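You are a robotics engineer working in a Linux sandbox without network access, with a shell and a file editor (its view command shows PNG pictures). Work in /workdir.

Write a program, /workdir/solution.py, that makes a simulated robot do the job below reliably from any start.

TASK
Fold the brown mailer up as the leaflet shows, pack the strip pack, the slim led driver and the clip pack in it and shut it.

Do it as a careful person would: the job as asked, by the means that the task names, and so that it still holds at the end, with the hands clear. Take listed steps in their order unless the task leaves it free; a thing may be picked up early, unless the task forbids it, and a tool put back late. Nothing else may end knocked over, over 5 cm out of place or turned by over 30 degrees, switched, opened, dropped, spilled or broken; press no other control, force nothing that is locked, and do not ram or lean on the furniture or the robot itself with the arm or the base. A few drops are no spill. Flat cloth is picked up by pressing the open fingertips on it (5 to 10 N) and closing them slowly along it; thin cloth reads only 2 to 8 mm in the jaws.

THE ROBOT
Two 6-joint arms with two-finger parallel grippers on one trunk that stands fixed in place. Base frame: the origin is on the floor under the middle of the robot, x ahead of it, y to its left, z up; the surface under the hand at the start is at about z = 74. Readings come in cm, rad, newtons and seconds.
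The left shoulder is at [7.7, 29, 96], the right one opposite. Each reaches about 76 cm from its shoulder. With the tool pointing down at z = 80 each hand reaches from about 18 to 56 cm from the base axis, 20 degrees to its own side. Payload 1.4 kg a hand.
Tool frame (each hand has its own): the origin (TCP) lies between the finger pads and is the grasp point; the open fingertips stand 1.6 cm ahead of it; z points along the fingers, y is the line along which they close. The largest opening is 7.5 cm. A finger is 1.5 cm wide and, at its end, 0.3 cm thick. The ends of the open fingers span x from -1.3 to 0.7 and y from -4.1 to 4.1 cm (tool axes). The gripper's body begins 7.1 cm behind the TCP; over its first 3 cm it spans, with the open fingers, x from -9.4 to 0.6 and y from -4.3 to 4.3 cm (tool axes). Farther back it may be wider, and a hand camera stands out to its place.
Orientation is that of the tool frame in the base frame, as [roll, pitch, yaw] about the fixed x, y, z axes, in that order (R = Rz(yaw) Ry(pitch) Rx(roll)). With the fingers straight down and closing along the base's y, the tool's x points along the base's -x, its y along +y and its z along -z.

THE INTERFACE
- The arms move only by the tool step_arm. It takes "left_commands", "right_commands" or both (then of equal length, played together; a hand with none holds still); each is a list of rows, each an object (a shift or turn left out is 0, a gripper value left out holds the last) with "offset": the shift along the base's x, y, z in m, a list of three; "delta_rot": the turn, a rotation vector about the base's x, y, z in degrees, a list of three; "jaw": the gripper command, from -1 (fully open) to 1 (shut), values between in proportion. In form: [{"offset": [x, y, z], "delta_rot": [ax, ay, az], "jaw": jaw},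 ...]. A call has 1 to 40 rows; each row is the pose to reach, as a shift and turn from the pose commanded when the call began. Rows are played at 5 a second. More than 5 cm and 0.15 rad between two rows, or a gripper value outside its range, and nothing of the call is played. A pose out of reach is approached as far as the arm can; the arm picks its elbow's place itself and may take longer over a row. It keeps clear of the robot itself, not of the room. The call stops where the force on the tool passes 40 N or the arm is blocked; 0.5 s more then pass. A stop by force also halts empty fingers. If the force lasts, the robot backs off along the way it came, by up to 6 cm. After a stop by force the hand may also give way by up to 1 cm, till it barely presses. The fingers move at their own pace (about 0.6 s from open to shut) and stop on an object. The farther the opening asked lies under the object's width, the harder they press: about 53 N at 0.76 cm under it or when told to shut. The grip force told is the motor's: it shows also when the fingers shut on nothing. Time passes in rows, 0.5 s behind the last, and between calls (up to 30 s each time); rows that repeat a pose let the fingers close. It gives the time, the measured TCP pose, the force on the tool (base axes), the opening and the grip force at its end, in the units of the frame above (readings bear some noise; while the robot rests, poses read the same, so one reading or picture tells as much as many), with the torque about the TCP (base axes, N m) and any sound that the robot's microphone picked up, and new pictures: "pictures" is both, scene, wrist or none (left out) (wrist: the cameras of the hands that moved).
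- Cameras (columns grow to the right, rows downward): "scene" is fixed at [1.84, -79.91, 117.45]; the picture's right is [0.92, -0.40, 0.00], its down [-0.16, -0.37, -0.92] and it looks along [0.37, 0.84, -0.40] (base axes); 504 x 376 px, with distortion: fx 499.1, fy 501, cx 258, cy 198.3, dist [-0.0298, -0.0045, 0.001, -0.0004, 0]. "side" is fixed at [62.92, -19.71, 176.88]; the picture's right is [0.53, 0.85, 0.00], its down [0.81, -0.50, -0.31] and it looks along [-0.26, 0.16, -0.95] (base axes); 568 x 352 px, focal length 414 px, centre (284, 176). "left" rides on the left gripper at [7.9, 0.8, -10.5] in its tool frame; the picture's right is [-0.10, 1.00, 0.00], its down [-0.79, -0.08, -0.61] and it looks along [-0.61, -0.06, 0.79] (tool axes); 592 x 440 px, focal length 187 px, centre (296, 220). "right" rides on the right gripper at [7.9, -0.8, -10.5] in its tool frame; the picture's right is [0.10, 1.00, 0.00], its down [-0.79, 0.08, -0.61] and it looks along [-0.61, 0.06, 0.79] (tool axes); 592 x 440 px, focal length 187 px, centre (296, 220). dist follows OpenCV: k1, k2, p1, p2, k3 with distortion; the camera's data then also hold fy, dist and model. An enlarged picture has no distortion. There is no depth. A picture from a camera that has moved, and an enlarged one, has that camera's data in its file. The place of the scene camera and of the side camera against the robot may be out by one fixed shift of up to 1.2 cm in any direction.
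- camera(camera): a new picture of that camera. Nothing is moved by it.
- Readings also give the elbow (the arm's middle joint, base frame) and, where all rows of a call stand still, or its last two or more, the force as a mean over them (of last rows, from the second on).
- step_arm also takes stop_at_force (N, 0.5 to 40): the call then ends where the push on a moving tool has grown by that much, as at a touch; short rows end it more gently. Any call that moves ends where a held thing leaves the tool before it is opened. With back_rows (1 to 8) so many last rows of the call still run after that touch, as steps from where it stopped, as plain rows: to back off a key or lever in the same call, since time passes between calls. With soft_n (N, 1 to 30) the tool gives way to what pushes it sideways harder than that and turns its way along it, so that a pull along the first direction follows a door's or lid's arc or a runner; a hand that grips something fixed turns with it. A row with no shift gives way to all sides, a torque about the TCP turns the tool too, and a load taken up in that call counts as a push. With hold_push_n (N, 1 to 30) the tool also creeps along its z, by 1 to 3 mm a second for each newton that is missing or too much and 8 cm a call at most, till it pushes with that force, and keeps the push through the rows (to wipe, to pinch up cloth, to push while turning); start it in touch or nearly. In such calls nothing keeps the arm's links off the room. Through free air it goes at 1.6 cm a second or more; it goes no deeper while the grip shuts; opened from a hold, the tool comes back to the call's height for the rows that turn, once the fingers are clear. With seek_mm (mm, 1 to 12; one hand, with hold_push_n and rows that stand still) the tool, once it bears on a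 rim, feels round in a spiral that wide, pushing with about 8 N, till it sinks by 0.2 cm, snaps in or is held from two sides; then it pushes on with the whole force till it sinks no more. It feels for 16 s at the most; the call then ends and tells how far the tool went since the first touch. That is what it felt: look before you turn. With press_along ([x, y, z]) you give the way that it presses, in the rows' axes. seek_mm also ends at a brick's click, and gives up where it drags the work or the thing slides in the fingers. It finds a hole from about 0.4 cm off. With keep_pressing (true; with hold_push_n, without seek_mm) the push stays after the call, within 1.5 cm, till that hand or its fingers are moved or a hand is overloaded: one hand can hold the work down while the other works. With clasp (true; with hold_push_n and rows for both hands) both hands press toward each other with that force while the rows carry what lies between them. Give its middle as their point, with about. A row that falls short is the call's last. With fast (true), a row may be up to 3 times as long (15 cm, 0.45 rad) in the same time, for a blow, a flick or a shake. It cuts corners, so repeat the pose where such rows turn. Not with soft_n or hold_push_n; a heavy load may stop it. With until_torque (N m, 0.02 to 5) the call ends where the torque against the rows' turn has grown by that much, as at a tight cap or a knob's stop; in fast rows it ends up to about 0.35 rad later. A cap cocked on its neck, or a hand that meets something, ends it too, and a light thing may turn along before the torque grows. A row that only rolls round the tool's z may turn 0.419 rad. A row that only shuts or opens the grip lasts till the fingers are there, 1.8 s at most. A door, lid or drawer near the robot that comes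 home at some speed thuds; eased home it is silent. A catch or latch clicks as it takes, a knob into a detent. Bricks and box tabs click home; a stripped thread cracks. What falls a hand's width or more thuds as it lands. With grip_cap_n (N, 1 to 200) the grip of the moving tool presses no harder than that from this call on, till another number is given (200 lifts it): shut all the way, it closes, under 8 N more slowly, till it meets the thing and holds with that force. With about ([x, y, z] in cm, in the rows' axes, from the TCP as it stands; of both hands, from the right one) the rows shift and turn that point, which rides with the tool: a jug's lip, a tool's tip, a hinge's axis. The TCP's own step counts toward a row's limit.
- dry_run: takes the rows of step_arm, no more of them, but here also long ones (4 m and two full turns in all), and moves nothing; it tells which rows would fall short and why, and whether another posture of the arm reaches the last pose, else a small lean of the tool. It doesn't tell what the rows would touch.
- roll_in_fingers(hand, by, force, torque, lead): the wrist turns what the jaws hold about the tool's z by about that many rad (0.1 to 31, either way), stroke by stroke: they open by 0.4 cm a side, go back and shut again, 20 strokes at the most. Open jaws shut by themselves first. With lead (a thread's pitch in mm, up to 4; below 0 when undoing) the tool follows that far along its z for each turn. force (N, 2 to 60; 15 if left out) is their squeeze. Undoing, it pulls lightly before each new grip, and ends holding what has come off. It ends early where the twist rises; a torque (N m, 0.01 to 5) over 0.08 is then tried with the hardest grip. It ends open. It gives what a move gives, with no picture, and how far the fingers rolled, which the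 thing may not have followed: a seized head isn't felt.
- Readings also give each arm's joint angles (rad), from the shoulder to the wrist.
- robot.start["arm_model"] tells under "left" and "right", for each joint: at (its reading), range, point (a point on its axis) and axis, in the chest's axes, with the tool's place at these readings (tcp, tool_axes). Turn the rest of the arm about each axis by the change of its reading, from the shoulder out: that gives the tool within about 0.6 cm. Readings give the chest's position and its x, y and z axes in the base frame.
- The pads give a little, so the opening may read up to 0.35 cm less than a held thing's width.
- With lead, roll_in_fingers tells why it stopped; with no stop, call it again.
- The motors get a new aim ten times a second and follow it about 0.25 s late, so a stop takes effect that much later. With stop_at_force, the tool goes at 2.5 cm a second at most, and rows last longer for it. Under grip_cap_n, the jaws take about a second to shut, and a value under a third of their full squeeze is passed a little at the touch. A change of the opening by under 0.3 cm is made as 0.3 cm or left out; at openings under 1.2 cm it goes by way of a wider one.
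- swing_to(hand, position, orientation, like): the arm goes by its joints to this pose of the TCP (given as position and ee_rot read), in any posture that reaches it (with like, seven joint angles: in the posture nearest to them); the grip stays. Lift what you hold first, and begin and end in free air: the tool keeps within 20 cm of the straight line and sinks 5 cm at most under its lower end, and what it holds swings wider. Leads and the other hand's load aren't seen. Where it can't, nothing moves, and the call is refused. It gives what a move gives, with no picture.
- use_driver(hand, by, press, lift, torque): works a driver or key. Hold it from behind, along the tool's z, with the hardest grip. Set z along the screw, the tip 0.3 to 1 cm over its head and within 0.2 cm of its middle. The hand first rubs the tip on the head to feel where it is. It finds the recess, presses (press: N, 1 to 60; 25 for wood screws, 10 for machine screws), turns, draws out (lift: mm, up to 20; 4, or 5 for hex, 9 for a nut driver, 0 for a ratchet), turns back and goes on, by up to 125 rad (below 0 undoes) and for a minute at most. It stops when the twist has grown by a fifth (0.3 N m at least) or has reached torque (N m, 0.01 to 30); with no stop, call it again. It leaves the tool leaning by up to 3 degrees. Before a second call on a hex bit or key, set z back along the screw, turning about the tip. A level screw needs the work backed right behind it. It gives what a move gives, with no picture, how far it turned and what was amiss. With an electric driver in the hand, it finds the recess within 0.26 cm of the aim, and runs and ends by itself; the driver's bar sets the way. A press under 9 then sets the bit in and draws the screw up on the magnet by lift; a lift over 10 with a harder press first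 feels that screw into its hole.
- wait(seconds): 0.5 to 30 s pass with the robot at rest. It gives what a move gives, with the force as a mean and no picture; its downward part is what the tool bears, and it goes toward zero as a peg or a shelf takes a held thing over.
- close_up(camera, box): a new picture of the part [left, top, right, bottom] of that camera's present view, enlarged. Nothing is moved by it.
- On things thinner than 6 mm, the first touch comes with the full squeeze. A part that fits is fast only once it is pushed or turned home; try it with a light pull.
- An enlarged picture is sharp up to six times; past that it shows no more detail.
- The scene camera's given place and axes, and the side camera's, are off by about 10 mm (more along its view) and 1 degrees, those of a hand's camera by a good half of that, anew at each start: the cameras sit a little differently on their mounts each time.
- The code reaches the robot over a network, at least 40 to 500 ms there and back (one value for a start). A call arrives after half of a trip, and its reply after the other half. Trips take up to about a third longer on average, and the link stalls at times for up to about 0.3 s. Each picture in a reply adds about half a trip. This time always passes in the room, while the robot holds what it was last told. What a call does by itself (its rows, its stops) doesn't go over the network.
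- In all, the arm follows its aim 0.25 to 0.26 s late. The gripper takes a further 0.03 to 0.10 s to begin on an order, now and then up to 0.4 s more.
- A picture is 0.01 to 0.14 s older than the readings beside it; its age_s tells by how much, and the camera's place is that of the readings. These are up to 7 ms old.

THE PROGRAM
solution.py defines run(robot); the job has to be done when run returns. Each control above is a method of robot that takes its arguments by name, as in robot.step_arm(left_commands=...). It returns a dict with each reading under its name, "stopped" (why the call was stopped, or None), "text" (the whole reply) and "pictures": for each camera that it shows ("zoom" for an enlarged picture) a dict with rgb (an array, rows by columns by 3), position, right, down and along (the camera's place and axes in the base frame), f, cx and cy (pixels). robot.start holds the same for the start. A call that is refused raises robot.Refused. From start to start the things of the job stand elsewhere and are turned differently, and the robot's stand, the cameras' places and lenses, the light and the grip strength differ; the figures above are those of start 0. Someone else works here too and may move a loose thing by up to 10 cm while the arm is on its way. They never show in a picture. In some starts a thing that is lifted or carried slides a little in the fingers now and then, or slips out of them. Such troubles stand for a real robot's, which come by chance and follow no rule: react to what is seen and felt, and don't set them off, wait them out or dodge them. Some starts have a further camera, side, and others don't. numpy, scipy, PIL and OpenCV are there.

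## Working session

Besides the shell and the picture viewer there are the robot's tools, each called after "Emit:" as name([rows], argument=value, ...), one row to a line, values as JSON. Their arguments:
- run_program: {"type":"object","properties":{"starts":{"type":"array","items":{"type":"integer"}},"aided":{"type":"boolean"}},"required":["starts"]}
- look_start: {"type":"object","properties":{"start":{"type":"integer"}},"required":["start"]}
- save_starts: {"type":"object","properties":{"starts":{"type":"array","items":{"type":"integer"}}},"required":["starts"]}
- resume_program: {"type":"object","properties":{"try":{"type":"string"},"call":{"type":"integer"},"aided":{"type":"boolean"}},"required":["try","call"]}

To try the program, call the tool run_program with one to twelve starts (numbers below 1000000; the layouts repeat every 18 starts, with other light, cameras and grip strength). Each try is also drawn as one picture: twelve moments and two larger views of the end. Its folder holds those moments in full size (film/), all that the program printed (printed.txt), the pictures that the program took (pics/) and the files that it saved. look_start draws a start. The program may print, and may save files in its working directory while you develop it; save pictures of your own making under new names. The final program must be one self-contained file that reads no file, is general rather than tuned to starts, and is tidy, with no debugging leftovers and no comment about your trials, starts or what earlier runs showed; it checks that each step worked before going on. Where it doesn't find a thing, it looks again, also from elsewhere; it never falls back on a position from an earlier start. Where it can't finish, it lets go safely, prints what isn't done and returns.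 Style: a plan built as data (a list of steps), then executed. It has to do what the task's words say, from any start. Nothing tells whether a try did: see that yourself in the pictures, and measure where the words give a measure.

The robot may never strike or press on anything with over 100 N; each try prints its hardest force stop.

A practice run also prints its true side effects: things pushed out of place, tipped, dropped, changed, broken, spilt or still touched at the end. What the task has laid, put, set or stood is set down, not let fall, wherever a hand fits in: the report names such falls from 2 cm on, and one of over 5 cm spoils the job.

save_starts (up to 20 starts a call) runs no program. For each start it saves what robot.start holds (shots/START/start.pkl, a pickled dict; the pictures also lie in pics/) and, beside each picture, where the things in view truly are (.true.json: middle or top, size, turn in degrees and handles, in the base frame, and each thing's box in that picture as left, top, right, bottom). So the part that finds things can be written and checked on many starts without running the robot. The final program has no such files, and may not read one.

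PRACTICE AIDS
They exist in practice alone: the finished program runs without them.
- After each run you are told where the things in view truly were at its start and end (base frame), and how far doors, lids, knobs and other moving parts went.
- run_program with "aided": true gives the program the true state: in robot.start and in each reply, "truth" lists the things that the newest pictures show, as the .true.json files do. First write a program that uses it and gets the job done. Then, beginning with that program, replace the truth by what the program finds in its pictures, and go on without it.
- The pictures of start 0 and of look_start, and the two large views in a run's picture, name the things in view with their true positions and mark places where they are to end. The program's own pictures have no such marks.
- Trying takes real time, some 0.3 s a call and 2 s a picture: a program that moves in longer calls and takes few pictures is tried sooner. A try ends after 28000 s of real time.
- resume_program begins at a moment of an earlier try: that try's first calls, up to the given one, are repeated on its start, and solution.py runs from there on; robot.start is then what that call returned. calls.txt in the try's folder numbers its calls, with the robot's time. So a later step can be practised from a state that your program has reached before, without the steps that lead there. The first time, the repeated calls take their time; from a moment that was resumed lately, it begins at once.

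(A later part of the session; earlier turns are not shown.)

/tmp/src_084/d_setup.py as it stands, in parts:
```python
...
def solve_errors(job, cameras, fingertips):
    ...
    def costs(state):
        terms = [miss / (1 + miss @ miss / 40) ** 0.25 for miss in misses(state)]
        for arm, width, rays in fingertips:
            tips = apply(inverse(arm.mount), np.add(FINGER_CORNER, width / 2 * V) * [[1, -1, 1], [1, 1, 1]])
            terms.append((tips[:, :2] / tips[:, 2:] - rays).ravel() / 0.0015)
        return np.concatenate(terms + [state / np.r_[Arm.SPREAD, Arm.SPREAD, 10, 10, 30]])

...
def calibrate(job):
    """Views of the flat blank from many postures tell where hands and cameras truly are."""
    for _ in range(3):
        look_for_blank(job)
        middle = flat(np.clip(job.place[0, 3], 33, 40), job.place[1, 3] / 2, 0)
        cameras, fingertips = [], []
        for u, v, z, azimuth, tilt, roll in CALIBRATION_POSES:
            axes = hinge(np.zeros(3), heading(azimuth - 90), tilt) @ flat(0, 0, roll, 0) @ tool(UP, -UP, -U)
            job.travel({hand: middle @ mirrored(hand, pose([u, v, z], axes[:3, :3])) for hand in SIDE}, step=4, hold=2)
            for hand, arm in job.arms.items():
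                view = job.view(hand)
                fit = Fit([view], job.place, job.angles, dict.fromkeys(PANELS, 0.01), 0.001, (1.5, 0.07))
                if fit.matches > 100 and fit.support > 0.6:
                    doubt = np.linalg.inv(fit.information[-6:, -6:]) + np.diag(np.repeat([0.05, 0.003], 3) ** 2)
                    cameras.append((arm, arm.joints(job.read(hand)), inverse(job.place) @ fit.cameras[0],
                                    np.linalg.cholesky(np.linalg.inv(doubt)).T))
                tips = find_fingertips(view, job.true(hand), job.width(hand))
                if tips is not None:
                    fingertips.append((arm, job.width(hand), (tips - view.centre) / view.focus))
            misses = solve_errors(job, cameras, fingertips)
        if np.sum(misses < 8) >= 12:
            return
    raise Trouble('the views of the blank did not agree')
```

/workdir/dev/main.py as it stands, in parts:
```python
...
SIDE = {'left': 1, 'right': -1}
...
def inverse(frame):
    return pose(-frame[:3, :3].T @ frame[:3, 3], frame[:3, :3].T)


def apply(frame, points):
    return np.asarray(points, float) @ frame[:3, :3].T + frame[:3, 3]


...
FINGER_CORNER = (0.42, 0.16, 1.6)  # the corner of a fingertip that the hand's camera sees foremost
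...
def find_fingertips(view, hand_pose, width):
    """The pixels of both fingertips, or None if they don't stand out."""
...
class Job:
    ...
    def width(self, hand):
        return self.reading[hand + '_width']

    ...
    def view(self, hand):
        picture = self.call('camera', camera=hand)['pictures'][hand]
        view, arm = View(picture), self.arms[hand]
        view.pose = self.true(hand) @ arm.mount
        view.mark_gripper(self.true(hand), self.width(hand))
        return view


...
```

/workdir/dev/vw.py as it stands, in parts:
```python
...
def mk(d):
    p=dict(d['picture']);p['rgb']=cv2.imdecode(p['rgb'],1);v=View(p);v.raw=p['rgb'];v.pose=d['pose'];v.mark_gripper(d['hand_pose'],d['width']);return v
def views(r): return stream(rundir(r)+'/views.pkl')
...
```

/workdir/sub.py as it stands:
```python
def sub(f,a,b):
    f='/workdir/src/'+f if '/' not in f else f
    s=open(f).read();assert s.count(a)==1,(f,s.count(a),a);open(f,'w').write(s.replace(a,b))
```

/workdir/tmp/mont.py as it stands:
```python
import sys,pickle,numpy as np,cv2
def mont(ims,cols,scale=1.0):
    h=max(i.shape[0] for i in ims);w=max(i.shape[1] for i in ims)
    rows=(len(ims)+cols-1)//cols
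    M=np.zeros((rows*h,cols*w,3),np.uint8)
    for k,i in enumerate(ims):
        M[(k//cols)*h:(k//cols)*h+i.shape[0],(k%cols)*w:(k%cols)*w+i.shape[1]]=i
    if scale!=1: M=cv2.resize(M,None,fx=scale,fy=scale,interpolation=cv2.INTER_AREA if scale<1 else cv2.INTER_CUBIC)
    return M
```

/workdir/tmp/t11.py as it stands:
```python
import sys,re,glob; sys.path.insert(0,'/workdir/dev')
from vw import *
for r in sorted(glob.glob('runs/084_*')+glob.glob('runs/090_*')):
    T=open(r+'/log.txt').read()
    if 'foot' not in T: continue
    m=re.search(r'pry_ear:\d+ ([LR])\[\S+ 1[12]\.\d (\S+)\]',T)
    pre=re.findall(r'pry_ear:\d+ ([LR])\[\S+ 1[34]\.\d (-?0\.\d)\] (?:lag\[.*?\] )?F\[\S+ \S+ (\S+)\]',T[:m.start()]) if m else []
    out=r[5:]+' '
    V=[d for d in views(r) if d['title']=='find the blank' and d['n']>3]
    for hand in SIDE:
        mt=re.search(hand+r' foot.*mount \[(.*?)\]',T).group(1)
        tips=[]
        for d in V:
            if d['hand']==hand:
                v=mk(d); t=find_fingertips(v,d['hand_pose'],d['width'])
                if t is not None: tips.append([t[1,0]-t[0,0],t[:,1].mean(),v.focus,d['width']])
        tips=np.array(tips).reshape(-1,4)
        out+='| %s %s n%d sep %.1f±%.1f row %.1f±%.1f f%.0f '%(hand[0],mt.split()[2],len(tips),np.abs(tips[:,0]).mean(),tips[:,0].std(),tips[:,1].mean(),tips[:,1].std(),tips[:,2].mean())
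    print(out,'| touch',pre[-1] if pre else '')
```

```bash
cd /workdir && python3 tmp/t11.py; cat dev/vw.py; cat dev/harness.py 2>/dev/null | head -120
```

```text
084_start13 | l -1.17 n7 sep 94.6±0.1 row 205.6±0.1 f187 | r 0.29 n7 sep 104.1±5.4 row 200.9±0.9 f187  | touch ('L', '0.5', '8')
084_start15 | l 0.06 n7 sep 102.6±6.0 row 201.3±2.6 f187 | r -0.40 n7 sep 98.7±7.7 row 198.5±0.7 f187  | touch ('R', '0.2', '4')
084_start17 | l 0.37 n7 sep 105.5±1.3 row 194.4±1.7 f187 | r -0.49 n6 sep 99.6±0.2 row 201.1±0.8 f187  | touch ('R', '0.4', '8')
084_start21 | l 0.12 n7 sep 103.4±0.2 row 209.1±0.2 f187 | r -0.37 n7 sep 100.1±9.7 row 196.3±0.8 f187  | touch ('R', '0.2', '1')
084_start22 | l 0.60 n6 sep 107.1±0.2 row 198.5±0.1 f187 | r -1.10 n6 sep 95.6±1.6 row 194.2±2.7 f187  | touch ('R', '0.4', '6')
084_start24 | l 0.12 n7 sep 103.2±1.3 row 201.0±0.3 f187 | r -0.26 n7 sep 100.0±9.1 row 193.6±2.8 f187  | touch ('R', '0.0', '2')
084_start25 | l 0.94 n7 sep 110.2±5.0 row 197.7±9.4 f187 | r 0.13 n7 sep 103.4±0.2 row 197.9±2.7 f187  | touch ('R', '0.3', '8')
084_start27 | l -2.77 n7 sep 87.0±7.7 row 201.2±2.7 f187 | r -0.67 n7 sep 97.5±9.0 row 200.0±2.0 f187  | touch ('L', '0.1', '2')
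090_start18 | l -0.18 n6 sep 100.9±0.1 row 206.6±0.1 f187 | r -0.54 n6 sep 98.1±0.7 row 193.4±0.2 f187  | touch ('R', '0.4', '6')
090_start19 | l -0.08 n7 sep 101.4±7.2 row 201.3±0.5 f187 | r -1.08 n7 sep 94.9±0.1 row 194.8±0.1 f187  | touch ('R', '0.4', '5')
090_start20 | l -0.90 n7 sep 96.2±2.3 row 195.8±1.6 f187 | r -0.33 n6 sep 99.1±6.4 row 204.6±2.8 f187  | touch ('R', '0.3', '6')
090_start23 | l -0.10 n7 sep 101.7±0.3 row 199.8±0.2 f187 | r -0.15 n7 sep 101.1±4.7 row 202.2±1.6 f187  | touch ('R', '0.2', '8')
090_start26 | l -0.03 n7 sep 101.3±2.7 row 199.8±1.2 f187 | r 0.63 n7 sep 107.6±0.3 row 196.7±0.2 f187  | touch ('L', '0.4', '6')
090_start27 | l -3.24 n7 sep 84.5±9.8 row 201.7±1.7 f187 | r -0.67 n7 sep 97.5±9.4 row 200.0±2.1 f187  | touch ('L', '-0.5', '5')
090_start28 | l 0.10 n7 sep 103.1±0.2 row 196.6±0.1 f187 | r 0.96 n6 sep 109.2±7.9 row 195.3±2.8 f187  | touch ('R', '0.3', '6')
090_start29 | l -0.01 n6 sep 102.6±0.3 row 191.6±0.1 f187 | r -1.27 n6 sep 93.9±8.2 row 204.3±1.1 f187  | touch ('R', '0.2', '6')
090_start30 | l 0.19 n6 sep 104.3±0.1 row 207.0±0.1 f187 | r -0.84 n6 sep 97.0±0.3 row 191.8±0.3 f187  | touch ('L', '0.4', '6')
090_start32 | l -1.70 n7 sep 91.4±11.2 row 198.5±5.9 f187 | r -1.15 n7 sep 95.1±2.9 row 194.6±3.3 f187  | touch ('L', '-0.0', '8')
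"""offline views: load(run) -> list of dicts with 'view'; looks(run)"""
import sys,pickle,glob;sys.path.insert(0,'/workdir/dev');sys.path.insert(0,'/workdir/tmp')
import numpy as np,cv2
from main import *
from mont import mont
def stream(f):
    out=[]
    try:
        with open(f,'rb') as h:
            while True: out.append(pickle.load(h))
    except (EOFError,FileNotFoundError): return out
def rundir(r): return sorted(glob.glob('/workdir/runs/%03d_*'%r))[0] if isinstance(r,int) else r
def mk(d):
    p=dict(d['picture']);p['rgb']=cv2.imdecode(p['rgb'],1);v=View(p);v.raw=p['rgb'];v.pose=d['pose'];v.mark_gripper(d['hand_pose'],d['width']);return v
def views(r): return stream(rundir(r)+'/views.pkl')
def looks(r):
    V={d['n']:d for d in views(r)};L=stream(rundir(r)+'/looks.pkl')
    for l in L: l['raw']=[V[n] for n in l['n']];l['run']=rundir(r).split('/')[-1]
    return L
def show(ims,cols=3,scale=1,f='/workdir/tmp/a.png'): cv2.imwrite(f,mont([np.ascontiguousarray(i[...,::-1]) for i in ims],cols,scale))
def thing_truth(d,n):
    t=d['truth'][n];return d['gauge']@flat(*t['centre'][:2],t['yaw'],t['centre'][2]-THINGS[n][0][2]/2)
# ---- development harness: logging, truth, resume, data set
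import builtins, os, pickle, sys, time, traceback, zlib


def log(*a):
    with open('log.txt', 'a') as f: builtins.print(*a, file=f)


def fmt(a, n=1): return '[' + ' '.join('%.*f' % (n, x) for x in np.ravel(a)) + ']'


def short(n): return n.replace('left ', 'L').replace('right ', 'R').replace('front ear', 'fe').replace('back ear', 'be')


def panel_name(n):
    return n[13:].replace('wall top', 'top').replace(' wall', '').replace('lid wing', 'wing').replace(' flap', '')


class H:
    n = 0; truth = {}; fresh = {}; gauge = np.eye(4); title = ''; shown = {}; looks = 0; views = []; box = None


def true_place():
    T = H.fresh
    m = H.truth.get('brown mailer')
    ref = {'front wall': (-5.9, 0), 'back wall': (5.9, 0), 'left outer wall': (0, 9.84), 'right outer wall': (0, -9.84)}
    A, Q = [], []
    if 'brown mailer' in T: A.append((0, 0)); Q.append(m['centre'][:2])
    for k, p in ref.items():
        if 'brown mailer ' + k in T: A.append(p); Q.append(T['brown mailer ' + k]['pivot'][:2])
    if m is None or not A or (len(A) < 2 and 'brown mailer' not in T): return H.box
    A = np.array(A) @ [1, 1j]; Q = np.array(Q) @ [1, 1j]
    z = np.sum((Q - Q.mean()) * np.conj(A - A.mean())) + (20 if 'brown mailer' in T else 0) * np.exp(1j * np.radians(m['yaw'] + 90))
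    a = np.angle(z); c = Q.mean() - A.mean() * np.exp(1j * a)
    if m['tilt'] > 3 and 'brown mailer back wall' in T:
        c = np.array(T['brown mailer back wall']['pivot'][:2]) @ [1, 1j] - 5.9 * np.exp(1j * a)
    H.box = flat(c.real, c.imag, np.degrees(a))
    return H.box


def true_angles():
    A = {panel_name(k): t['now'] for k, t in H.truth.items() if k.startswith('brown mailer ') and 'now' in t}
    if 'brown mailer' in H.truth: A['base'] = H.truth['brown mailer']['tilt']
    return A


def xyz(P): return [P[0, 3], P[1, 3], yaw_of(P)]


def note(reply):
    if 'truth' in reply:
        H.fresh = {t['name']: t for t in reply['truth']}
        H.truth.update(H.fresh)


def where():
    s = [f for f in traceback.extract_stack() if f.name not in (
        'where', 'h_travel', 'h_look', 'move', 'move_both', 'run', '<module>', 'h_run') and 'solution' in f.filename or 'main.py' in f.filename and f.name not in ('move', 'move_both')]
    return '/'.join('%s:%d' % (f.name, f.lineno) for f in s[-2:]) if s[-1].name in ('grip', 'let_go', 'settle', 'release', 'bend') else '%s:%d' % (s[-1].name, s[-1].lineno)


_call, _travel, _look, _view = Job.call, Job.travel, Job.look, Job.view


def h_call(job, control, **k):
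    H.n += 1
    reply = _call(job, control, **k)
    note(reply)
    if control == 'camera': H.picture = reply['pictures'][k['camera']]
    odd = [l for l in reply['text'].split('\n') if l.strip() and not l.startswith(('clock', 'left_', 'right_', 'chest', 'left joints', 'right joints', 'stops so far'))]
    if odd and control not in ('camera', 'close_up'): log('   !! #%d' % H.n, control, str(odd)[:330])
    return reply


def changes():
    out = []
    A = true_angles()
    for k, v in A.items():
        if abs(v - H.shown.get(k, 0)) >= 1.5: out.append('%s=%.0f' % (short(k), v)); H.shown[k] = v
    for k in THINGS:
        if k in H.truth:
            t = H.truth[k]; p = np.r_[t['centre'], t['yaw'], t['tilt']]
            if k not in H.shown or np.abs((p - H.shown[k]) / [1, 1, 1, 10, 10]).max() > .25: out.append('%s%s' % (k[:2], fmt(p))); H.shown[k] = p
    return ' '.join(out)


def h_travel(job, ways, widths=None, **k):
    try:
        return _travel(job, ways, widths, **k)
    finally:
        out = ['#%d %.0fs' % (H.n, job.reading['clock']), where()]
        for hand in ways:
            p = apply(job.at(hand), FINGER_END)
            F = job.place[:3, :3].T @ job.reading.get(hand + '_mean force', job.reading[hand + '_force']) * [1, SIDE[hand], 1]
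            out += [hand[0].upper() + fmt(p), 'lag' + fmt(p - apply(job.aim(hand), FINGER_END)), 'F' + fmt(F, 0), 'w%.2f' % job.width(hand) + ('g%.0f' % job.reading[hand + '_grasp_force'] if job.width(hand) > 1.4 and job.reading[hand + '_grasp_force'] > 1 else '')]
        if H.truth and true_place() is not None:
            e = xyz(inverse(job.place) @ H.gauge @ H.box)
            if np.abs(np.array(e) / [1, 1, 5]).max() > .25: out.append('box' + fmt(e))
            out.append(changes())
        log(*out)


def h_view(job, hand):
    view = _view(job, hand)
    p = dict(H.picture); p['rgb'] = cv2.imencode('.png', np.ascontiguousarray(p['rgb']))[1]
    H.views.append(dict(hand=hand, picture=p, pose=view.pose, hand_pose=job.true(hand), width=job.width(hand), read=job.read(hand),
                        truth=dict(H.truth), fresh=list(H.fresh), gauge=H.gauge, where=where(), n=H.n, title=H.title))
    with open('views.pkl', 'ab') as f: pickle.dump(H.views[-1], f)
    return view


def h_look(job, *a, **k):
    H.views = []; before = (job.place.copy(), dict(job.angles)); t0 = time.process_time(); spot = where()
    try:
        return _look(job, *a, **k)
    finally:
        doubts = (a[0] if a else k.get('doubts')) or {}
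        out = ['  LOOK', spot, '%.1fs' % (time.process_time() - t0)]
        if H.truth and true_place() is not None:
            P, A = H.gauge @ H.box, true_angles()
```

```bash
cd /workdir && sed -n 120,260p dev/harness.py; cat sub.py; cat build.py
```

```text
            P, A = H.gauge @ H.box, true_angles()
            e = xyz(inverse(job.place) @ P)
            out += ['err' + fmt(e, 2)] + ['%s %.0f/%.0f' % (short(n), job.angles[n], A.get(n, np.nan)) for n in doubts]
            with open('looks.pkl', 'ab') as f: pickle.dump(dict(where=spot, title=H.title, n=[v['n'] for v in H.views], before=before, args=(a, k), place=P, angles=A, got=(job.place, dict(job.angles))), f)
            if not OPT.get('fix'):
                if np.abs(np.array(e) / [1, 1, 6]).max() > .55 or any(n in A and abs(job.angles[n] - A[n]) > (4 if n in ('back', 'base', 'front') else 14) for n in doubts): out.append('NOTE')
            else:
                if np.abs(np.array(e) / [1, 1, 6]).max() > .45: out.append('FIXED place'); job.place = P
                for n, (_, doubt) in doubts.items():
                    if n in A and abs(job.angles[n] - A[n]) > (3 if n in ('back', 'base', 'front') else 6): out.append('FIXED ' + short(n)); job.angles[n] = A[n]
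        else:
            out += [fmt(xyz(job.place))] + ['%s %.0f' % (short(n), job.angles[n]) for n in doubts]
        log(*out, getattr(job, 'quality', ''))


Job.call, Job.travel, Job.look, Job.view = h_call, h_travel, h_look, h_view


def probe(job, hand):
    v = job.view(hand); A = {**job.angles, **true_angles()}
    f = Fit([v], H.gauge @ true_place(), A, dict.fromkeys(PANELS, 0.01), 0.001, (1., .04))
    T = job.from_room(hand, f.cameras[0] @ inverse(job.arms[hand].mount)); R = job.at(hand)
    log('   probe', hand, 'tip seen-read', fmt(apply(T, FINGER_END) - apply(R, FINGER_END), 2), 'rot', fmt(np.degrees(rotation_vector(T[:3, :3] @ R[:3, :3].T))), f.matches, round(f.support, 2))


Job.probe = probe


def state_key(r): return np.array([r['clock'], *r['left_position'], *r['right_position']])


def save(job, number):
    job.call('wait', seconds=.5)
    state = {k: v for k, v in job.__dict__.items() if k not in ('robot', 'reading', 'arms')}
    arms = {h: (a.given_mount, a.errors) for h, a in job.arms.items()}
    hs = {k: getattr(H, k) for k in ('n', 'truth', 'gauge', 'shown', 'box')}
    pickle.dump((number, PLAN[number][0] if number < len(PLAN) else '', state, arms, hs), open('/workdir/states2/%s.pkl' % '_'.join(map(str, state_key(job.reading))), 'wb'))
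    log('=== call %d, %.0f s: %s' % (H.n, job.reading['clock'], PLAN[number][0] if number < len(PLAN) else 'END'))


def restore(robot):
    job = Job.__new__(Job); job.robot, job.reading = robot, robot.start
    num = lambda f: np.array([float(a) for a in f[:-4].split('_')])
    f = min(os.listdir('/workdir/states2'), key=lambda f: np.abs(num(f) - state_key(robot.start)).sum())
    number, title, state, arms, hs = pickle.load(open('/workdir/states2/' + f, 'rb'))
    log('resumed', f, 'off', fmt(num(f) - state_key(robot.start), 2))
    job.__dict__.update(state); job.arms = {}
    for k, v in DEFAULTS().items(): job.__dict__.setdefault(k, v)
    for h, (m, e) in arms.items(): job.arms[h] = Arm(h, m); job.arms[h].set_errors(e)
    for k, v in hs.items(): setattr(H, k, v)
    titles = [p[0] for p in PLAN]
    return job, titles.index(OPT['at'].replace('_', ' ')) if 'at' in OPT else titles.index(title) if title in titles else number


def DEFAULTS(): return dict(packed=set(), first_hand='left')


def run(robot):
    os.makedirs('/workdir/states2', exist_ok=True)
    if robot.start['clock'] > 0: job, first = restore(robot)
    else: job, first = Job(robot), 0
    note(robot.start)
    for number in range(first, len(PLAN) + 1):
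        if number > first: save(job, number)
        if number == len(PLAN): break
        H.title, step, *arguments = PLAN[number]
        if H.title.replace(' ', '_') == OPT.get('until'): break
        try:
            step(job, *arguments)
        except (Trouble, robot.Refused) as trouble:
            log('STOPPED', H.title, repr(trouble)); print('STOPPED', H.title, repr(trouble)); break
        except Exception:
            log('CRASH', traceback.format_exc()); print('CRASH', traceback.format_exc()[-600:]); break
        if number == 0:
            for h, a in job.arms.items(): log(h, 'foot', fmt(a.errors[:3]), fmt(np.degrees(a.errors[3:6])), 'joints', fmt(np.degrees(a.errors[6:12])), 'mount', fmt(a.errors[12:15], 2), fmt(np.degrees(a.errors[15:])))
            if H.truth and true_place() is not None:
                H.gauge = job.place @ inverse(H.box); log('gauge', fmt(xyz(inverse(H.box) @ job.place), 2), 'blank', fmt(xyz(H.box)))
    if H.truth: log('final', {short(k): round(v) for k, v in true_angles().items()})
def sub(f,a,b):
    f='/workdir/src/'+f if '/' not in f else f
    s=open(f).read();assert s.count(a)==1,(f,s.count(a),a);open(f,'w').write(s.replace(a,b))
"""python3 build.py [final] [KEY=value ...]: joins src/*.py into solution.py (with the dev harness unless final)"""
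import glob,sys
src=''.join(open(f).read() for f in sorted(glob.glob('/workdir/src/*.py')))
open('/workdir/dev/main.py','w').write(src)
if 'final' in sys.argv: open('/workdir/solution.py','w').write(src)
elif 'only' not in sys.argv:
    opts=dict(a.split('=',1) for a in sys.argv[1:] if '=' in a)
    open('/workdir/solution.py','w').write(src+'\n\nOPT=%r\n'%opts+open('/workdir/dev/harness.py').read())
```

```bash
cd /workdir && cat src/g_pack.py src/h_shut.py src/i_plan.py
```

```text
# ---------------------------------------------------------------------------------- packing

SQUEEZE = 20
# For each thing: u and v where it is set down, v where it is let go, its turn, the tilt that keeps
# the hand clear of the lid, and the slant of the hand on it. v counts toward the driver's side.
BERTHS = {'strip pack': (1.7, 0, 0, -90, 18, 15), 'clip pack': (2.4, -3.2, -3.2, 0, 0, 42),
          'slim led driver': (2.8, 3.9, 2.0, -90, 22, 15)}
SEARCH = ((36, 28), (36, -28), (56, 28), (56, -28), (24, 40), (24, -40), (50, 6), (26, 10), (26, -10),
          (46, 46), (46, -46), (50, -10))


def hand_for(place):
    return 'left' if place[1, 3] > -4 else 'right'


def overlook(x, y):
    """A pose from which the hand's camera sees that part of the table."""
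    tilt = np.interp(x, [24, 36, 60], [-12, 0, 28])
    return tool([np.clip(x + 3, 29, 43), np.clip(y, -44, 44), TABLE + 18], lean(0, tilt), -U)


def make_room(job, hand, y):
    if SIDE[hand] * (y - job.true(OTHER[hand])[1, 3]) < 32:
        job.travel({OTHER[hand]: overlook(36, -38 * SIDE[hand])}, step=4)


def survey(job, x, y):
    """Looks at a part of the table; from the side once the lid stands up."""
    hand = hand_for(flat(x, y, 0))
    if job.angles['back'] > 45:
        y = SIDE[hand] * max(abs(y), 26)
    make_room(job, hand, y)
    job.travel({hand: overlook(x, y)}, {hand: OPEN}, step=4, hold=1)
    return job.view(hand)


def look_for_thing(job, name, near=None):
    """Looks where the thing should be, then over the whole table, and first wherever its colour shows."""
    spots, tried = ([near[:2, 3]] if near is not None else []) + list(SEARCH), []
    while spots and len(tried) < 24:
        tried.append(spots.pop(0))
        view = survey(job, *tried[-1])
        seen = {other: find_thing(view, other) for other in THINGS if other not in job.packed}
        job.things.update({other: place for other, place in seen.items() if place is not None})
        if seen[name] is not None:
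            return
        for pixels in next(patches(view, name))[-2:]:
            glimpse = view.on_level(pixels, TABLE + 1).mean(0)[:2]
            if (np.abs(glimpse - [42, 0]) < [28, 55]).all() and np.linalg.norm(glimpse - tried, axis=1).min() > 5:
                spots.insert(0, glimpse)
    raise Trouble(f'the {name} was not found')


def find_things(job):
    job.first_hand = first_grip(job)[0]
    for name in THINGS:
        if name not in job.things:
            look_for_thing(job, name)


def thing_grip(turn, slant, tilt=0, shift=0):
    """A grip from above in a thing's own frame; with no turn, the fingers close across its width."""
    along = cos(slant) * lean(90, tilt) + sin(slant) * U
    height = 0.3 + 0.7 * abs(sin(slant)) + 2 * abs(sin(tilt))
    return flat(0, 0, turn, 0) @ tool([shift, 0, height], along, -U)


def grip_span(name, turn):
    """The angle by which a grip is askew, the thing's width between the fingers, and their opening for it."""
    askew = abs((turn + 45) % 90 - 45)
    width = THINGS[name][0][int(abs(cos(turn)) > 0.7)]
    return askew, width, min(OPEN, width + 2.4 + askew / 20)


def packing_grips(name):
    return [(turn, BERTHS[name][-1], 0, 0) for turn in (0, 180)]


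def all_grips(name):
    length = THINGS[name][0][0]
    turns, shifts = ((0, 180, 90, 270), (0, 1, -1)) if length < 6 else ((0, 180), (0, length / 4, -length / 4))
    turns = [turn + askew for turn in turns for askew in ((0, 15, -15, 30, -30) if turn % 180 == 0 else (0,))]
    return list(product(turns, (-15, 0, 15, 30, 42), (0, 8, -8, 16, -16), shifts))


def approach(frame):
    return [shifted(backed(frame, 8), [-0.15 * (frame[0, 3] - 35), 0, 5]), backed(frame, 8), frame]


def obstacles(job, name):
    """Points on the mailer's edges and on the things other than this one."""
    frames = np.array([job.place @ panel(part, job.angles) for part in PANELS])[EDGE_PANEL]
    points = [np.einsum('nij,nj->ni', frames[:, :3, :3], EDGE_POINT) + frames[:, :3, 3]]
    grid = np.array(list(product(np.linspace(-0.5, 0.5, 17), np.linspace(-0.5, 0.5, 7), (0.4, 1))))
    points += [apply(place, grid * THINGS[other][0]) for other, place in job.things.items()
               if other != name and other not in job.packed]
    return np.concatenate(points)


def rank_grips(job, hand, name, place, grips):
    """The grips (turn, slant, tilt, shift) that are in reach and free, those first that keep off the room best."""
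    choices, points = [], obstacles(job, name)
    points = points[np.linalg.norm(points - place[:3, 3], axis=1) < 32]
    for grip in grips:
        way = approach(place @ thing_grip(*grip))
        overhang = max(0, apply(way[-1], HULL)[:, 0].max() - max(place[0, 3] + 2, 55))
        if overhang < 6 and job.arms[hand].margin(way[-1]) > 0.12:
            askew, _, opening = grip_span(name, grip[0])
            margin = min(job.arms[hand].margin(frame) for frame in way)
            gap = min(hand_gap(frame, opening, points) for frame in way)
            oddness = askew / 8 + abs(grip[1] - 15) / 30 + grip[2] ** 2 / 50 + abs(grip[3])
            if margin > 0.12 and gap > 0.25:
                choices.append((overhang + oddness - 6 * min(margin, 0.35) - 6 * min(gap, 1), grip))
    return [grip for _, grip in sorted(choices)]


def hold_seen(job, hand, name, held):
    """The hand's pose in the held thing's frame as the camera sees it; None if the thing sits badly or is gone."""
    slide = find_slide(job.view(hand), name, job.true(hand), held) if job.width(hand) > 2 else None
    if slide is None or (np.abs(slide) > [0.6 + THINGS[name][0][0] / 8, 22]).any():
        return None
    return inverse(slid(held, *(slide - np.clip(slide, [-0.3, -6], [0.3, 6]))))


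def pick(job, hand, name, grips):
    """Takes a thing after a last look at it. Gives the hand's pose in the thing's frame, or None."""
    place = job.things[name]
    make_room(job, hand, place[1, 3])
    grip = next((grip for grip in rank_grips(job, hand, name, place, grips)[:40]
                 if job.reaches(hand, approach(place @ thing_grip(*grip)))), None)
    require(grip, f'the {name} is out of reach')
    held, (askew, width, opening) = thing_grip(*grip), grip_span(name, grip[0])
    job.travel({hand: approach(place @ held)[:2]}, {hand: OPEN}, step=4, hold=1)
    seen = find_thing(job.view(hand), name)
    if seen is not None and np.linalg.norm((seen - place)[:3, 3]) < 2 and abs(seen[:2, 0] @ place[:2, 0]) > cos(12):
        job.things[name] = seen = seen @ flat(0, 0, 180 * (seen[:2, 0] @ place[:2, 0] < 0), 0)
        job.travel({hand: backed(seen @ held, 4)}, {hand: opening})
        job.travel({hand: seen @ held}, step=1.5, hold=1, stop_at_force=16)
        if job.true(hand)[2, 3] < (seen @ held)[2, 3] + 0.6:
            job.travel({hand: seen @ held}, {hand: 0}, hold=5, grip_cap_n=SQUEEZE)
            lag = (inverse(seen) @ job.true(hand) - held)[:3, 3]
            held = shifted(held, lag - (lag @ held[:3, 1]) * held[:3, 1])
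            if -0.6 < job.width(hand) - width < 0.6 + askew / 20 and (
                    grip not in packing_grips(name) or hold_seen(job, hand, name, held) is not None):
                return held
        release(job, hand)
    job.travel({hand: approach(place @ held)[1::-1]})
    look_for_thing(job, name, place)
    return None


def release(job, hand):
    job.travel({hand: job.arms[hand].true(job.aims[hand])}, {hand: job.width(hand) + 1}, hold=3, grip_cap_n=200)


def put_down(job, hand, name, place, held):
    """Sets a thing on the table, and sees where it has got to."""
    job.travel({hand: shifted(place @ held, 3 * UP)})
    if job.width(hand) > 2:
        job.travel({hand: place @ held}, step=1, hold=1, stop_at_force=16)
    release(job, hand)
    job.travel({hand: [backed(job.true(hand), 2), shifted(backed(place @ held, 2), 9 * UP)]})
    look_for_thing(job, name, place)


def in_the_way(job, name, place):
    """Whether a thing at this place lies where the mailer or the hands will pass."""
    corners = apply(place, corners_of(name, (0,)))
    around = np.concatenate([corners + 3 * heading(azimuth) for azimuth in range(0, 360, 45)])
    swept = any((panel_at(apply(inverse(blend(job.place, MIDDLE, share)), around)) >= 0).any()
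                for share in np.linspace(0, 1, 6))
    by_ear = np.abs(apply(inverse(job.place), corners)[:, :2] - [13, 20 * SIDE[job.first_hand]]) < 11
    by_box = np.abs(corners[:, :2] - [42, 0]) < [22, 32]
    return swept or by_ear.all(1).any() or by_box.all(1).any()


def is_ready(job, hand, name, place):
    """Whether a thing at this place is off the mailer's way, and can be taken from there for packing."""
    return not in_the_way(job, name, place) and any(
        (SIDE[hand] * apply(place @ thing_grip(*grip), HULL)[:, 1]).min() > 17
        for grip in rank_grips(job, hand, name, place, packing_grips(name)))


def find_parking(job, hand, name):
    """Free places for a thing, the best first, that will still do if it comes to lie a little off."""
    length, width, _ = THINGS[name][0]
    area = [(x, y, 0) for x in np.linspace(-length / 2 - 2, length / 2 + 2, 25)
            for y in np.linspace(-width / 2 - 2.5, width / 2 + 2.5, 15)]
    spots = [flat(x, y * SIDE[hand], yaw) for x in range(30, 53, 2) for y in range(35, 54, 2) for yaw in (0, -20, 20)]
    spots.sort(key=lambda spot: np.hypot(spot[0, 3] - 40, 0.6 * (abs(spot[1, 3]) - 35)) + abs(yaw_of(spot)) / 4)
    points, body = np.array([apply(spot, area) for spot in spots]), apply(job.things[name], corners_of(name))
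    bare = np.any([bare_table(survey(job, x, 42 * SIDE[hand]), points, body) for x in (44, 31)], 0).mean(1) > 0.99
    slips = [flat(x, -0.7 * SIDE[hand], yaw, 0) for x in (-0.7, 0.7) for yaw in (-5, 5)]
    spots = list(islice((spot for spot in compress(spots, bare)
                         if all(is_ready(job, hand, name, spot @ slip) for slip in slips)), 12))
    require(spots, f'there is no room to set the {name} aside')
    return spots


def set_aside(job, name):
    for _ in range(7):
        hand = hand_for(job.things[name])
        if is_ready(job, hand, name, job.things[name]):
            return
        spots = find_parking(job, hand, name)
        held = pick(job, hand, name, all_grips(name))
        if held is not None:
            spot = max((spot @ flat(0, 0, turn, 0) for spot in spots for turn in (0, 180)),
                       key=lambda place: min(0.2, job.arms[hand].margin(backed(place @ held, 3))))
            job.travel({hand: shifted(job.true(hand), 3 * UP)})
            put_down(job, hand, name, spot, held)
    raise Trouble(f'the {name} could not be set aside')


def berth(job, hand, name, held):
    """The poses of a hand that holds a thing over the box, where it sets it down and where it lets go."""
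    u, first, last, turn, tilt, _ = BERTHS[name]
    side = SIDE[hand_for(job.things['slim led driver'])]
    lowest = CARD + 0.05 + THINGS[name][0][1] / 2 * sin(tilt)
    turn = turn * SIDE[hand] + 180 * (held[0, 0] > 0)
    first, last = (mirrored(hand, hinge([u, 0, lowest], -V, tilt) @ flat(u, side * v, turn, lowest) @ held)
                   for v in (first, last))
    return shifted(first, [-2.5, 0, 8]), first, last


def put_in(job, hand, name, held):
    """Carries a thing low over the table and into the box; puts it back if it has slid in the fingers."""
    over = berth(job, hand, name, held)[0]
    way = [shifted(job.at(hand), 3 * UP), pose([over[0, 3], 21, 5.5], over[:3, :3]),
           pose([over[0, 3], 19, over[2, 3]], over[:3, :3]), over]
    job.move(hand, way)
    seen = hold_seen(job, hand, name, held)
    if seen is not None:
        over, first, last = berth(job, hand, name, seen)
        job.move(hand, [over, shifted(first, [-0.3, 0, 3]), first, last], step=1.2, hold=1, stop_at_force=16)
    if job.width(hand) < 2 or job.at(hand)[2, 3] < over[2, 3] - 4.2:
        release(job, hand)
        job.move(hand, [shifted(job.at(hand), [-0.3, 0, 3]), over])
        return True
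    job.move(hand, way[:0:-1])
    put_down(job, hand, name, job.things[name], held)
    return False


def look_into_box(job, hand, name):
    """Whether a thing's colour shows in the box, and its corners if it lies flat on the floor."""
    job.move(hand, PEEK, 6, hold=1)
    view = job.view(hand)
    box = inverse(Fit([view], job.place, job.angles, {}, 1).place)
    inside = any(len(pixels) > 25 and (np.abs(apply(box, view.on_level(pixels, TABLE + 2)).mean(0)[:2]) < [6, 9.5]).all()
                 for pixels in next(patches(view, name)))
    seen = find_thing(view, name, TABLE + CARD)
    return inside, None if seen is None else apply(box @ seen, corners_of(name))


def slide_to_front(job, hand):
    """The lid keeps a hand that holds a thing from the front of the box; shut fingers get there."""
    job.move(hand, nudger(1.5, 6), 0, hold=1)
    job.move(hand, [nudger(4.4, 3), nudger(4.4, 1), nudger(2.3, 1), nudger(1, 1.1), nudger(-1.1, 1)], step=0.8, hold=1)
    job.move(hand, [nudger(0, 1.2), nudger(0, 9)])


def pack(job, name):
    for _ in range(6):
        set_aside(job, name)
        centre_box(job, ASIDE)
        hand = hand_for(job.things[name])
        held = pick(job, hand, name, packing_grips(name))
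        if held is not None and put_in(job, hand, name, held):
            inside, corners = look_into_box(job, hand, name)
            if inside and name == 'strip pack':
                slide_to_front(job, hand)
                inside, corners = look_into_box(job, hand, name)
            job.move(hand, ASIDE, step=4)
            if inside:
                job.packed.add(name)
                return
            look_for_thing(job, name, job.things[name])
    raise Trouble(f'the {name} could not be packed')


# -------------------------------------------------------------------------- shutting the lid

def hold_lid(job, hand):
    for _ in range(3):
        centre_box(job)
        grip = lid_grip(job.angles['back'])
        job.move(hand, [shifted(backed(grip, 10), [-8, 3, 2]), backed(grip, 10)], 5, step=3)
        job.move(hand, grip, step=1.5)
        if job.grip(hand, grip):
            return
        job.let_go(hand, 5, 10)
    raise Trouble('the lid could not be gripped')


def fold_tuck(job, hand):
    def sweep(tuck):
        return tuck_sweep(job.angles['back'], tuck)[0]

    def push(tuck, force):
        frame, way = tuck_sweep(job.angles['back'], tuck)
        return job.pushing(hand, frame, force * way)

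    for _ in range(3):
        start = sweep(-20)
        job.move(hand, [shifted(start, [-2, 12, 3]), shifted(start, [0, 6, 3]), start], 0, step=3)
        job.move(hand, [push(0, 5), push(15, 10), push(25, 13)], step=0.7, hold=2)
        job.move(hand, [push(45, 11), push(65, 9), push(85, 7), push(100, 5), push(112, 4)], step=0.8, hold=1)
        job.move(hand, [sweep(100), sweep(75), sweep(45), shifted(sweep(40), [-2, 9, 5])], step=1.5)
        job.move(hand, LOOKOUT, step=4)
        job.look({'back': (job.angles['back'], 2), 'tuck': (55, 25)})
        if job.angles['tuck'] > 40:
            return
    raise Trouble('the tuck flap did not fold')


def fold_wing(job, hand):
    """Rolls a wing right over onto the lid, and ends with both squeezed together."""
    def push(wing, gap):
        frame, width, way = wing_roller(job.angles['back'], wing, gap)
        force = 0.7 * crease_force(wing, 10.5, 4.5) * way
        return job.pushing(hand, frame, force * [wing <= 90, 1, 1]), width

    start = wing_roller(job.angles['back'], -18, 0.5)[0]
    job.move(hand, [shifted(start, [-2, 7, 5]), shifted(start, [0, 4, 2]), start], 0, step=3)
    for stages in ([(0, 0.6), (20, 0.6), (45, 0.6), (60, 0.6), (75, 0.6), (90, 0.6)],
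                   [(105, 0.4), (120, 0.2), (135, 0.1), (150, 0), (168, 0)]):
        job.move(hand, *zip(*(push(*stage) for stage in stages)), step=0.8, hold=1)
    require(job.grip(hand, wing_roller(job.angles['back'], 170, 0)[0], 0.35, 1.3), f'the {hand} wing did not fold')


def leave_wing(job, hand):
    way, widths, _ = zip(*(wing_roller(job.angles['back'], wing, gap) for wing, gap in (
        (165, 0.2), (150, 0.2), (125, 0.4), (100, 0.6), (70, 0.8))))
    job.move(hand, [*way, shifted(way[-1], [0, 5, 3])], [*widths, widths[-1]], step=1.5)
    job.angles[hand + ' wing'] = 97


def fold_wings(job, hand):
    """The hand begins while the other holds the lid; then its own grip holds the lid in turn."""
    fold_wing(job, hand)
    job.let_go(OTHER[hand], 4, 9)
    fold_wing(job, OTHER[hand])
    leave_wing(job, hand)
    leave_wing(job, OTHER[hand])
    job.move_both(dict.fromkeys(SIDE, LOOKOUT), step=4)
    job.look({'back': (90, 2), 'lid': (0, 3), 'tuck': (job.angles['tuck'], 5),
              'left wing': (97, 10), 'right wing': (97, 10)})


def shut_lid(job, hand):
    """The fingers cup lid and tuck flap and lead the flap in, while the other hand backs the box."""
    helper = OTHER[hand]
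    job.move(helper, [shifted(backed(backstop(1.5), 9), [-6, 3, 8]), shifted(backed(backstop(1.5), 9), 2 * UP),
                      backstop(1.5), backstop(0.1)], 0)
    start, width = lid_cup(0, 40, 0, 2)
    job.move(hand, [shifted(start, [-3, 8, 1]), shifted(start, [-1, 3, 1]), start], width, step=3)
    job.move(hand, *zip(*(lid_cup(*stage) for stage in (
        (2, 58, 0, 2), (15, 64, 0, 1.6), (28, 76, 0, 1.2), (40, 88, 2, 0.5)))), step=0.8, hold=1)
    lag = {hand: np.zeros(3), helper: np.zeros(3)}
    for stage in ((44, 99, 9, 0.2), (47, 108, 17, 0.4), (50, 115, 21, 0.6), (53, 115, 23, 0.6), (60, 115, 27, 0.6),
                  (66, 114, 30, 0.4)):
        cup, width = lid_cup(*stage[:3], 0)
        goals = {hand: shifted(cup, stage[3] * lean(0, stage[0])), helper: backstop(0)}
        job.move_both({name: shifted(goals[name], lag[name]) for name in SIDE}, {hand: width}, step=0.6, hold=1)
        for name in SIDE:
            lag[name] += 0.8 * (apply(goals[name], FINGER_END) - apply(job.at(name), FINGER_END))
            lag[name] = np.clip(lag[name], -1.2, 1.2)
    stages = ((70, 22, 5), (76, 8, 6.2), (83, 0, 7.4), (90, 0, 7.4), (96, 0, 7.4))
    job.move(hand, [shifted(lid_press(*stage), [-0.3, 0, -0.2]) for stage in stages],
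             [stage[2] for stage in stages], step=0.5, hold=15)
    job.move(hand, shifted(lid_press(90, 0, 7.4), 6 * UP), step=1)
    job.move(helper, [backstop(1.5), shifted(backed(backstop(1.5), 9), 4 * UP)])
    job.move_both(dict.fromkeys(SIDE, LOOKOUT), step=4)
    job.angles['tuck'] = 90
    job.look({'lid': ((91, 80, 68, 55, 40, 20, 0), 4)})
    require(job.angles['lid'] > 78, 'the lid did not stay shut')


# --------------------------------------------------------------------------------- the plan

def withdraw(job):
    job.move_both(dict.fromkeys(SIDE, shifted(LOOKOUT, [0, 5, 3])), dict.fromkeys(SIDE, OPEN), step=4)


PLAN = [
    ('find the blank', calibrate),
    ('find the things', find_things),
    *[(f'set the {name} aside', set_aside, name) for name in THINGS],
    ('raise the back wall', raise_back_wall),
    ('crease the back wall', crease_back_wall),
    ('raise the front wall', raise_front_wall),
    ('centre the mailer', centre_mailer),
    ('fold the right ears', fold_ears, 'right'),
    ('change hands', change_hands, 'right'),
    ('fold the left ears', fold_ears, 'left'),
    ('hold both walls', hold_both_walls, 'left'),
    ('lock the right side', lock_side, 'right'),
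    ('hold the right side', hold_locked_side, 'right'),
    ('lock the left side', lock_side, 'left'),
    ('let go of the box', let_go_of_box, 'right'),
    *[(f'pack the {name}', pack, name) for name in BERTHS],
    ('hold the lid', hold_lid, 'left'),
    ('fold the tuck flap', fold_tuck, 'right'),
    ('fold the wings', fold_wings, 'right'),
    ('shut the lid', shut_lid, 'right'),
    ('withdraw', withdraw),
]


def let_go_safely(job, hand):
    """Lowers a thing that the hand carries till it touches, then opens the hand and draws it back."""
    if job.width(hand) > 2 and job.reading[hand + '_grasp_force'] > 5:
        here = job.true(hand)
        job.travel({hand: shifted(here, (TABLE + 2 - here[2, 3]) * UP)}, stop_at_force=12)
    job.travel({hand: job.true(hand)}, {hand: min(OPEN, job.width(hand) + 2.5)}, hold=3, grip_cap_n=200)
    job.travel({hand: backed(job.true(hand), 8)}, stop_at_force=20)


def run(robot):
    job = Job(robot)
    for number, (_, step, *arguments) in enumerate(PLAN):
        try:
            step(job, *arguments)
        except (Trouble, robot.Refused) as trouble:
            print(f'Stopped, because {trouble}. Not done:', ', '.join(title for title, *_ in PLAN[number:]))
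            for hand in SIDE:
                with suppress(Trouble, robot.Refused):
                    let_go_safely(job, hand)
            return
```

```bash
cd /workdir && cp -r src /tmp/src_090 && cat > tmp/e1.py <<'EOF'
import sys; sys.path.insert(0,'/workdir')
from sub import sub
sub('d_setup.py', """        for arm, width, rays in fingertips:
            tips = apply(inverse(arm.mount), np.add(FINGER_CORNER, width / 2 * V) * [[1, -1, 1], [1, 1, 1]])
            terms.append((tips[:, :2] / tips[:, 2:] - rays).ravel() / 0.0015)
""", """        for hand, rays in fingertips.items():
            corners = np.add(FINGER_CORNER, job.width(hand) / 2 * V) * [[1, -1, 1], [1, 1, 1]]
            tips = apply(inverse(job.arms[hand].mount), corners)
            terms.append((tips[:, :2] / tips[:, 2:] - np.median(rays, 0)).ravel() / 0.0006)
""")
sub('d_setup.py', "cameras, fingertips = [], []", "cameras, fingertips = [], {}")
sub('d_setup.py', "fingertips.append((arm, job.width(hand), (tips - view.centre) / view.focus))", "fingertips.setdefault(hand, []).append((tips - view.centre) / view.focus)")
EOF
python3 tmp/e1.py && python3 build.py only && cat > tmp/t12.py <<'EOF'
import sys,re,glob; sys.path.insert(0,'/workdir/dev')
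from vw import *
for r in sorted(glob.glob('runs/084_*')+glob.glob('runs/090_*')):
    V=[d for d in views(r) if d['title']=='find the blank' and d['n']>3]
    out=r[5:]+' '
    for hand in SIDE:
        tips=[]
        for d in V:
            if d['hand']==hand:
                v=mk(d); t=find_fingertips(v,d['hand_pose'],d['width'])
                if t is not None: tips.append(t.ravel())
        tips=np.array(tips); dev=np.abs(tips-np.median(tips,0)).max(1)
        out+='| %s %s w%s'%(hand[0],np.round(dev,1),set(d['width'] for d in V if d['hand']==hand))
    print(out)
EOF
python3 tmp/t12.py
```

```text
084_start13 | l [0.1 0.2 0.1 0.4 0.2 0.4 0.1] w{7.49}| r [ 0.2 14.9  1.9  0.1  0.1  0.5  0.1] w{7.49}
084_start15 | l [ 0.1  0.1  0.1  0.   0.  17.2  0.1] w{7.49}| r [ 0.1  0.2  0.3  0.3 22.   1.4  0.1] w{7.49}
084_start17 | l [ 0.1  0.3  0.2  0.2  0.3  0.1 10. ] w{7.52}| r [0.2 0.1 0.2 0.3 3.  0.2] w{7.52}
084_start21 | l [0.1 0.2 0.1 0.6 0.1 0.7 0.1] w{7.5}| r [ 0.1  0.1  0.   0.2  4.  28.2  0.1] w{7.5}
084_start22 | l [0.2 0.4 0.2 0.3 0.2 0.2] w{7.5}| r [ 0.3  4.4  0.3  0.2 13.4  0. ] w{7.5}
084_start24 | l [0.2 0.1 3.7 0.2 0.2 0.4 0.2] w{7.49}| r [ 0.1  0.2  0.3  0.5 21.5 19.   0.4] w{7.49}
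084_start25 | l [ 0.5  0.2  0.1  0.1 33.4 17.6  0.4] w{7.5}| r [ 0.1  0.2  0.3  0.5  0.2 15.4  0.2] w{7.5}
084_start27 | l [ 0.2 18.1 16.6  0.2  7.1  0.3  0.2] w{7.49}| r [ 0.2  0.1  0.   0.2  0.  21.  12.3] w{7.49}
090_start18 | l [0.2 0.2 0.3 0.1 0.4 0.1] w{7.49}| r [0.1 1.7 0.1 0.1 0.5 0.2] w{7.49}
090_start19 | l [ 0.3 20.4  0.3  0.1  0.2  0.6  0.1] w{7.5}| r [0.1 0.1 0.  0.3 0.1 0.4 0.1] w{7.5}
090_start20 | l [0.1 8.7 0.2 0.3 0.1 0.3 5.1] w{7.5}| r [ 0.4  0.7  0.4  0.2  1.1 17.3] w{7.5}
090_start23 | l [0.8 0.1 0.2 0.2 0.1 0.3 0. ] w{7.49}| r [ 0.2  0.1  2.7  0.3  0.2 13.7  0.1] w{7.49}
090_start26 | l [0.2 7.4 0.6 0.4 0.2 5.3 0.3] w{7.5}| r [0.6 0.2 0.2 0.2 0.4 0.5 0.2] w{7.5}
090_start27 | l [ 0.3 22.3 16.   0.   0.3 20.5  0.3] w{7.49}| r [ 0.2  0.1  0.   0.   0.  21.6 13.3] w{7.49}
090_start28 | l [0.1 0.1 0.5 0.5 0.2 0.4 0.1] w{7.5}| r [ 0.2 21.2  0.2  0.2  0.2  0. ] w{7.5}
090_start29 | l [0.2 0.2 0.4 0.3 0.5 0.1] w{7.5}| r [ 0.2 22.   0.2  0.1  0.1  0.2] w{7.5}
090_start30 | l [0.2 0.2 0.3 0.2 0.3 0. ] w{7.51}| r [0.2 0.3 0.1 0.2 1.3 0.2] w{7.51}
090_start32 | l [ 0.2  0.2  0.3 25.1  0.2 26.4  0.2] w{7.5}| r [ 0.3  0.1  0.3  0.3  8.1 18.5  0.1] w{7.5}
```

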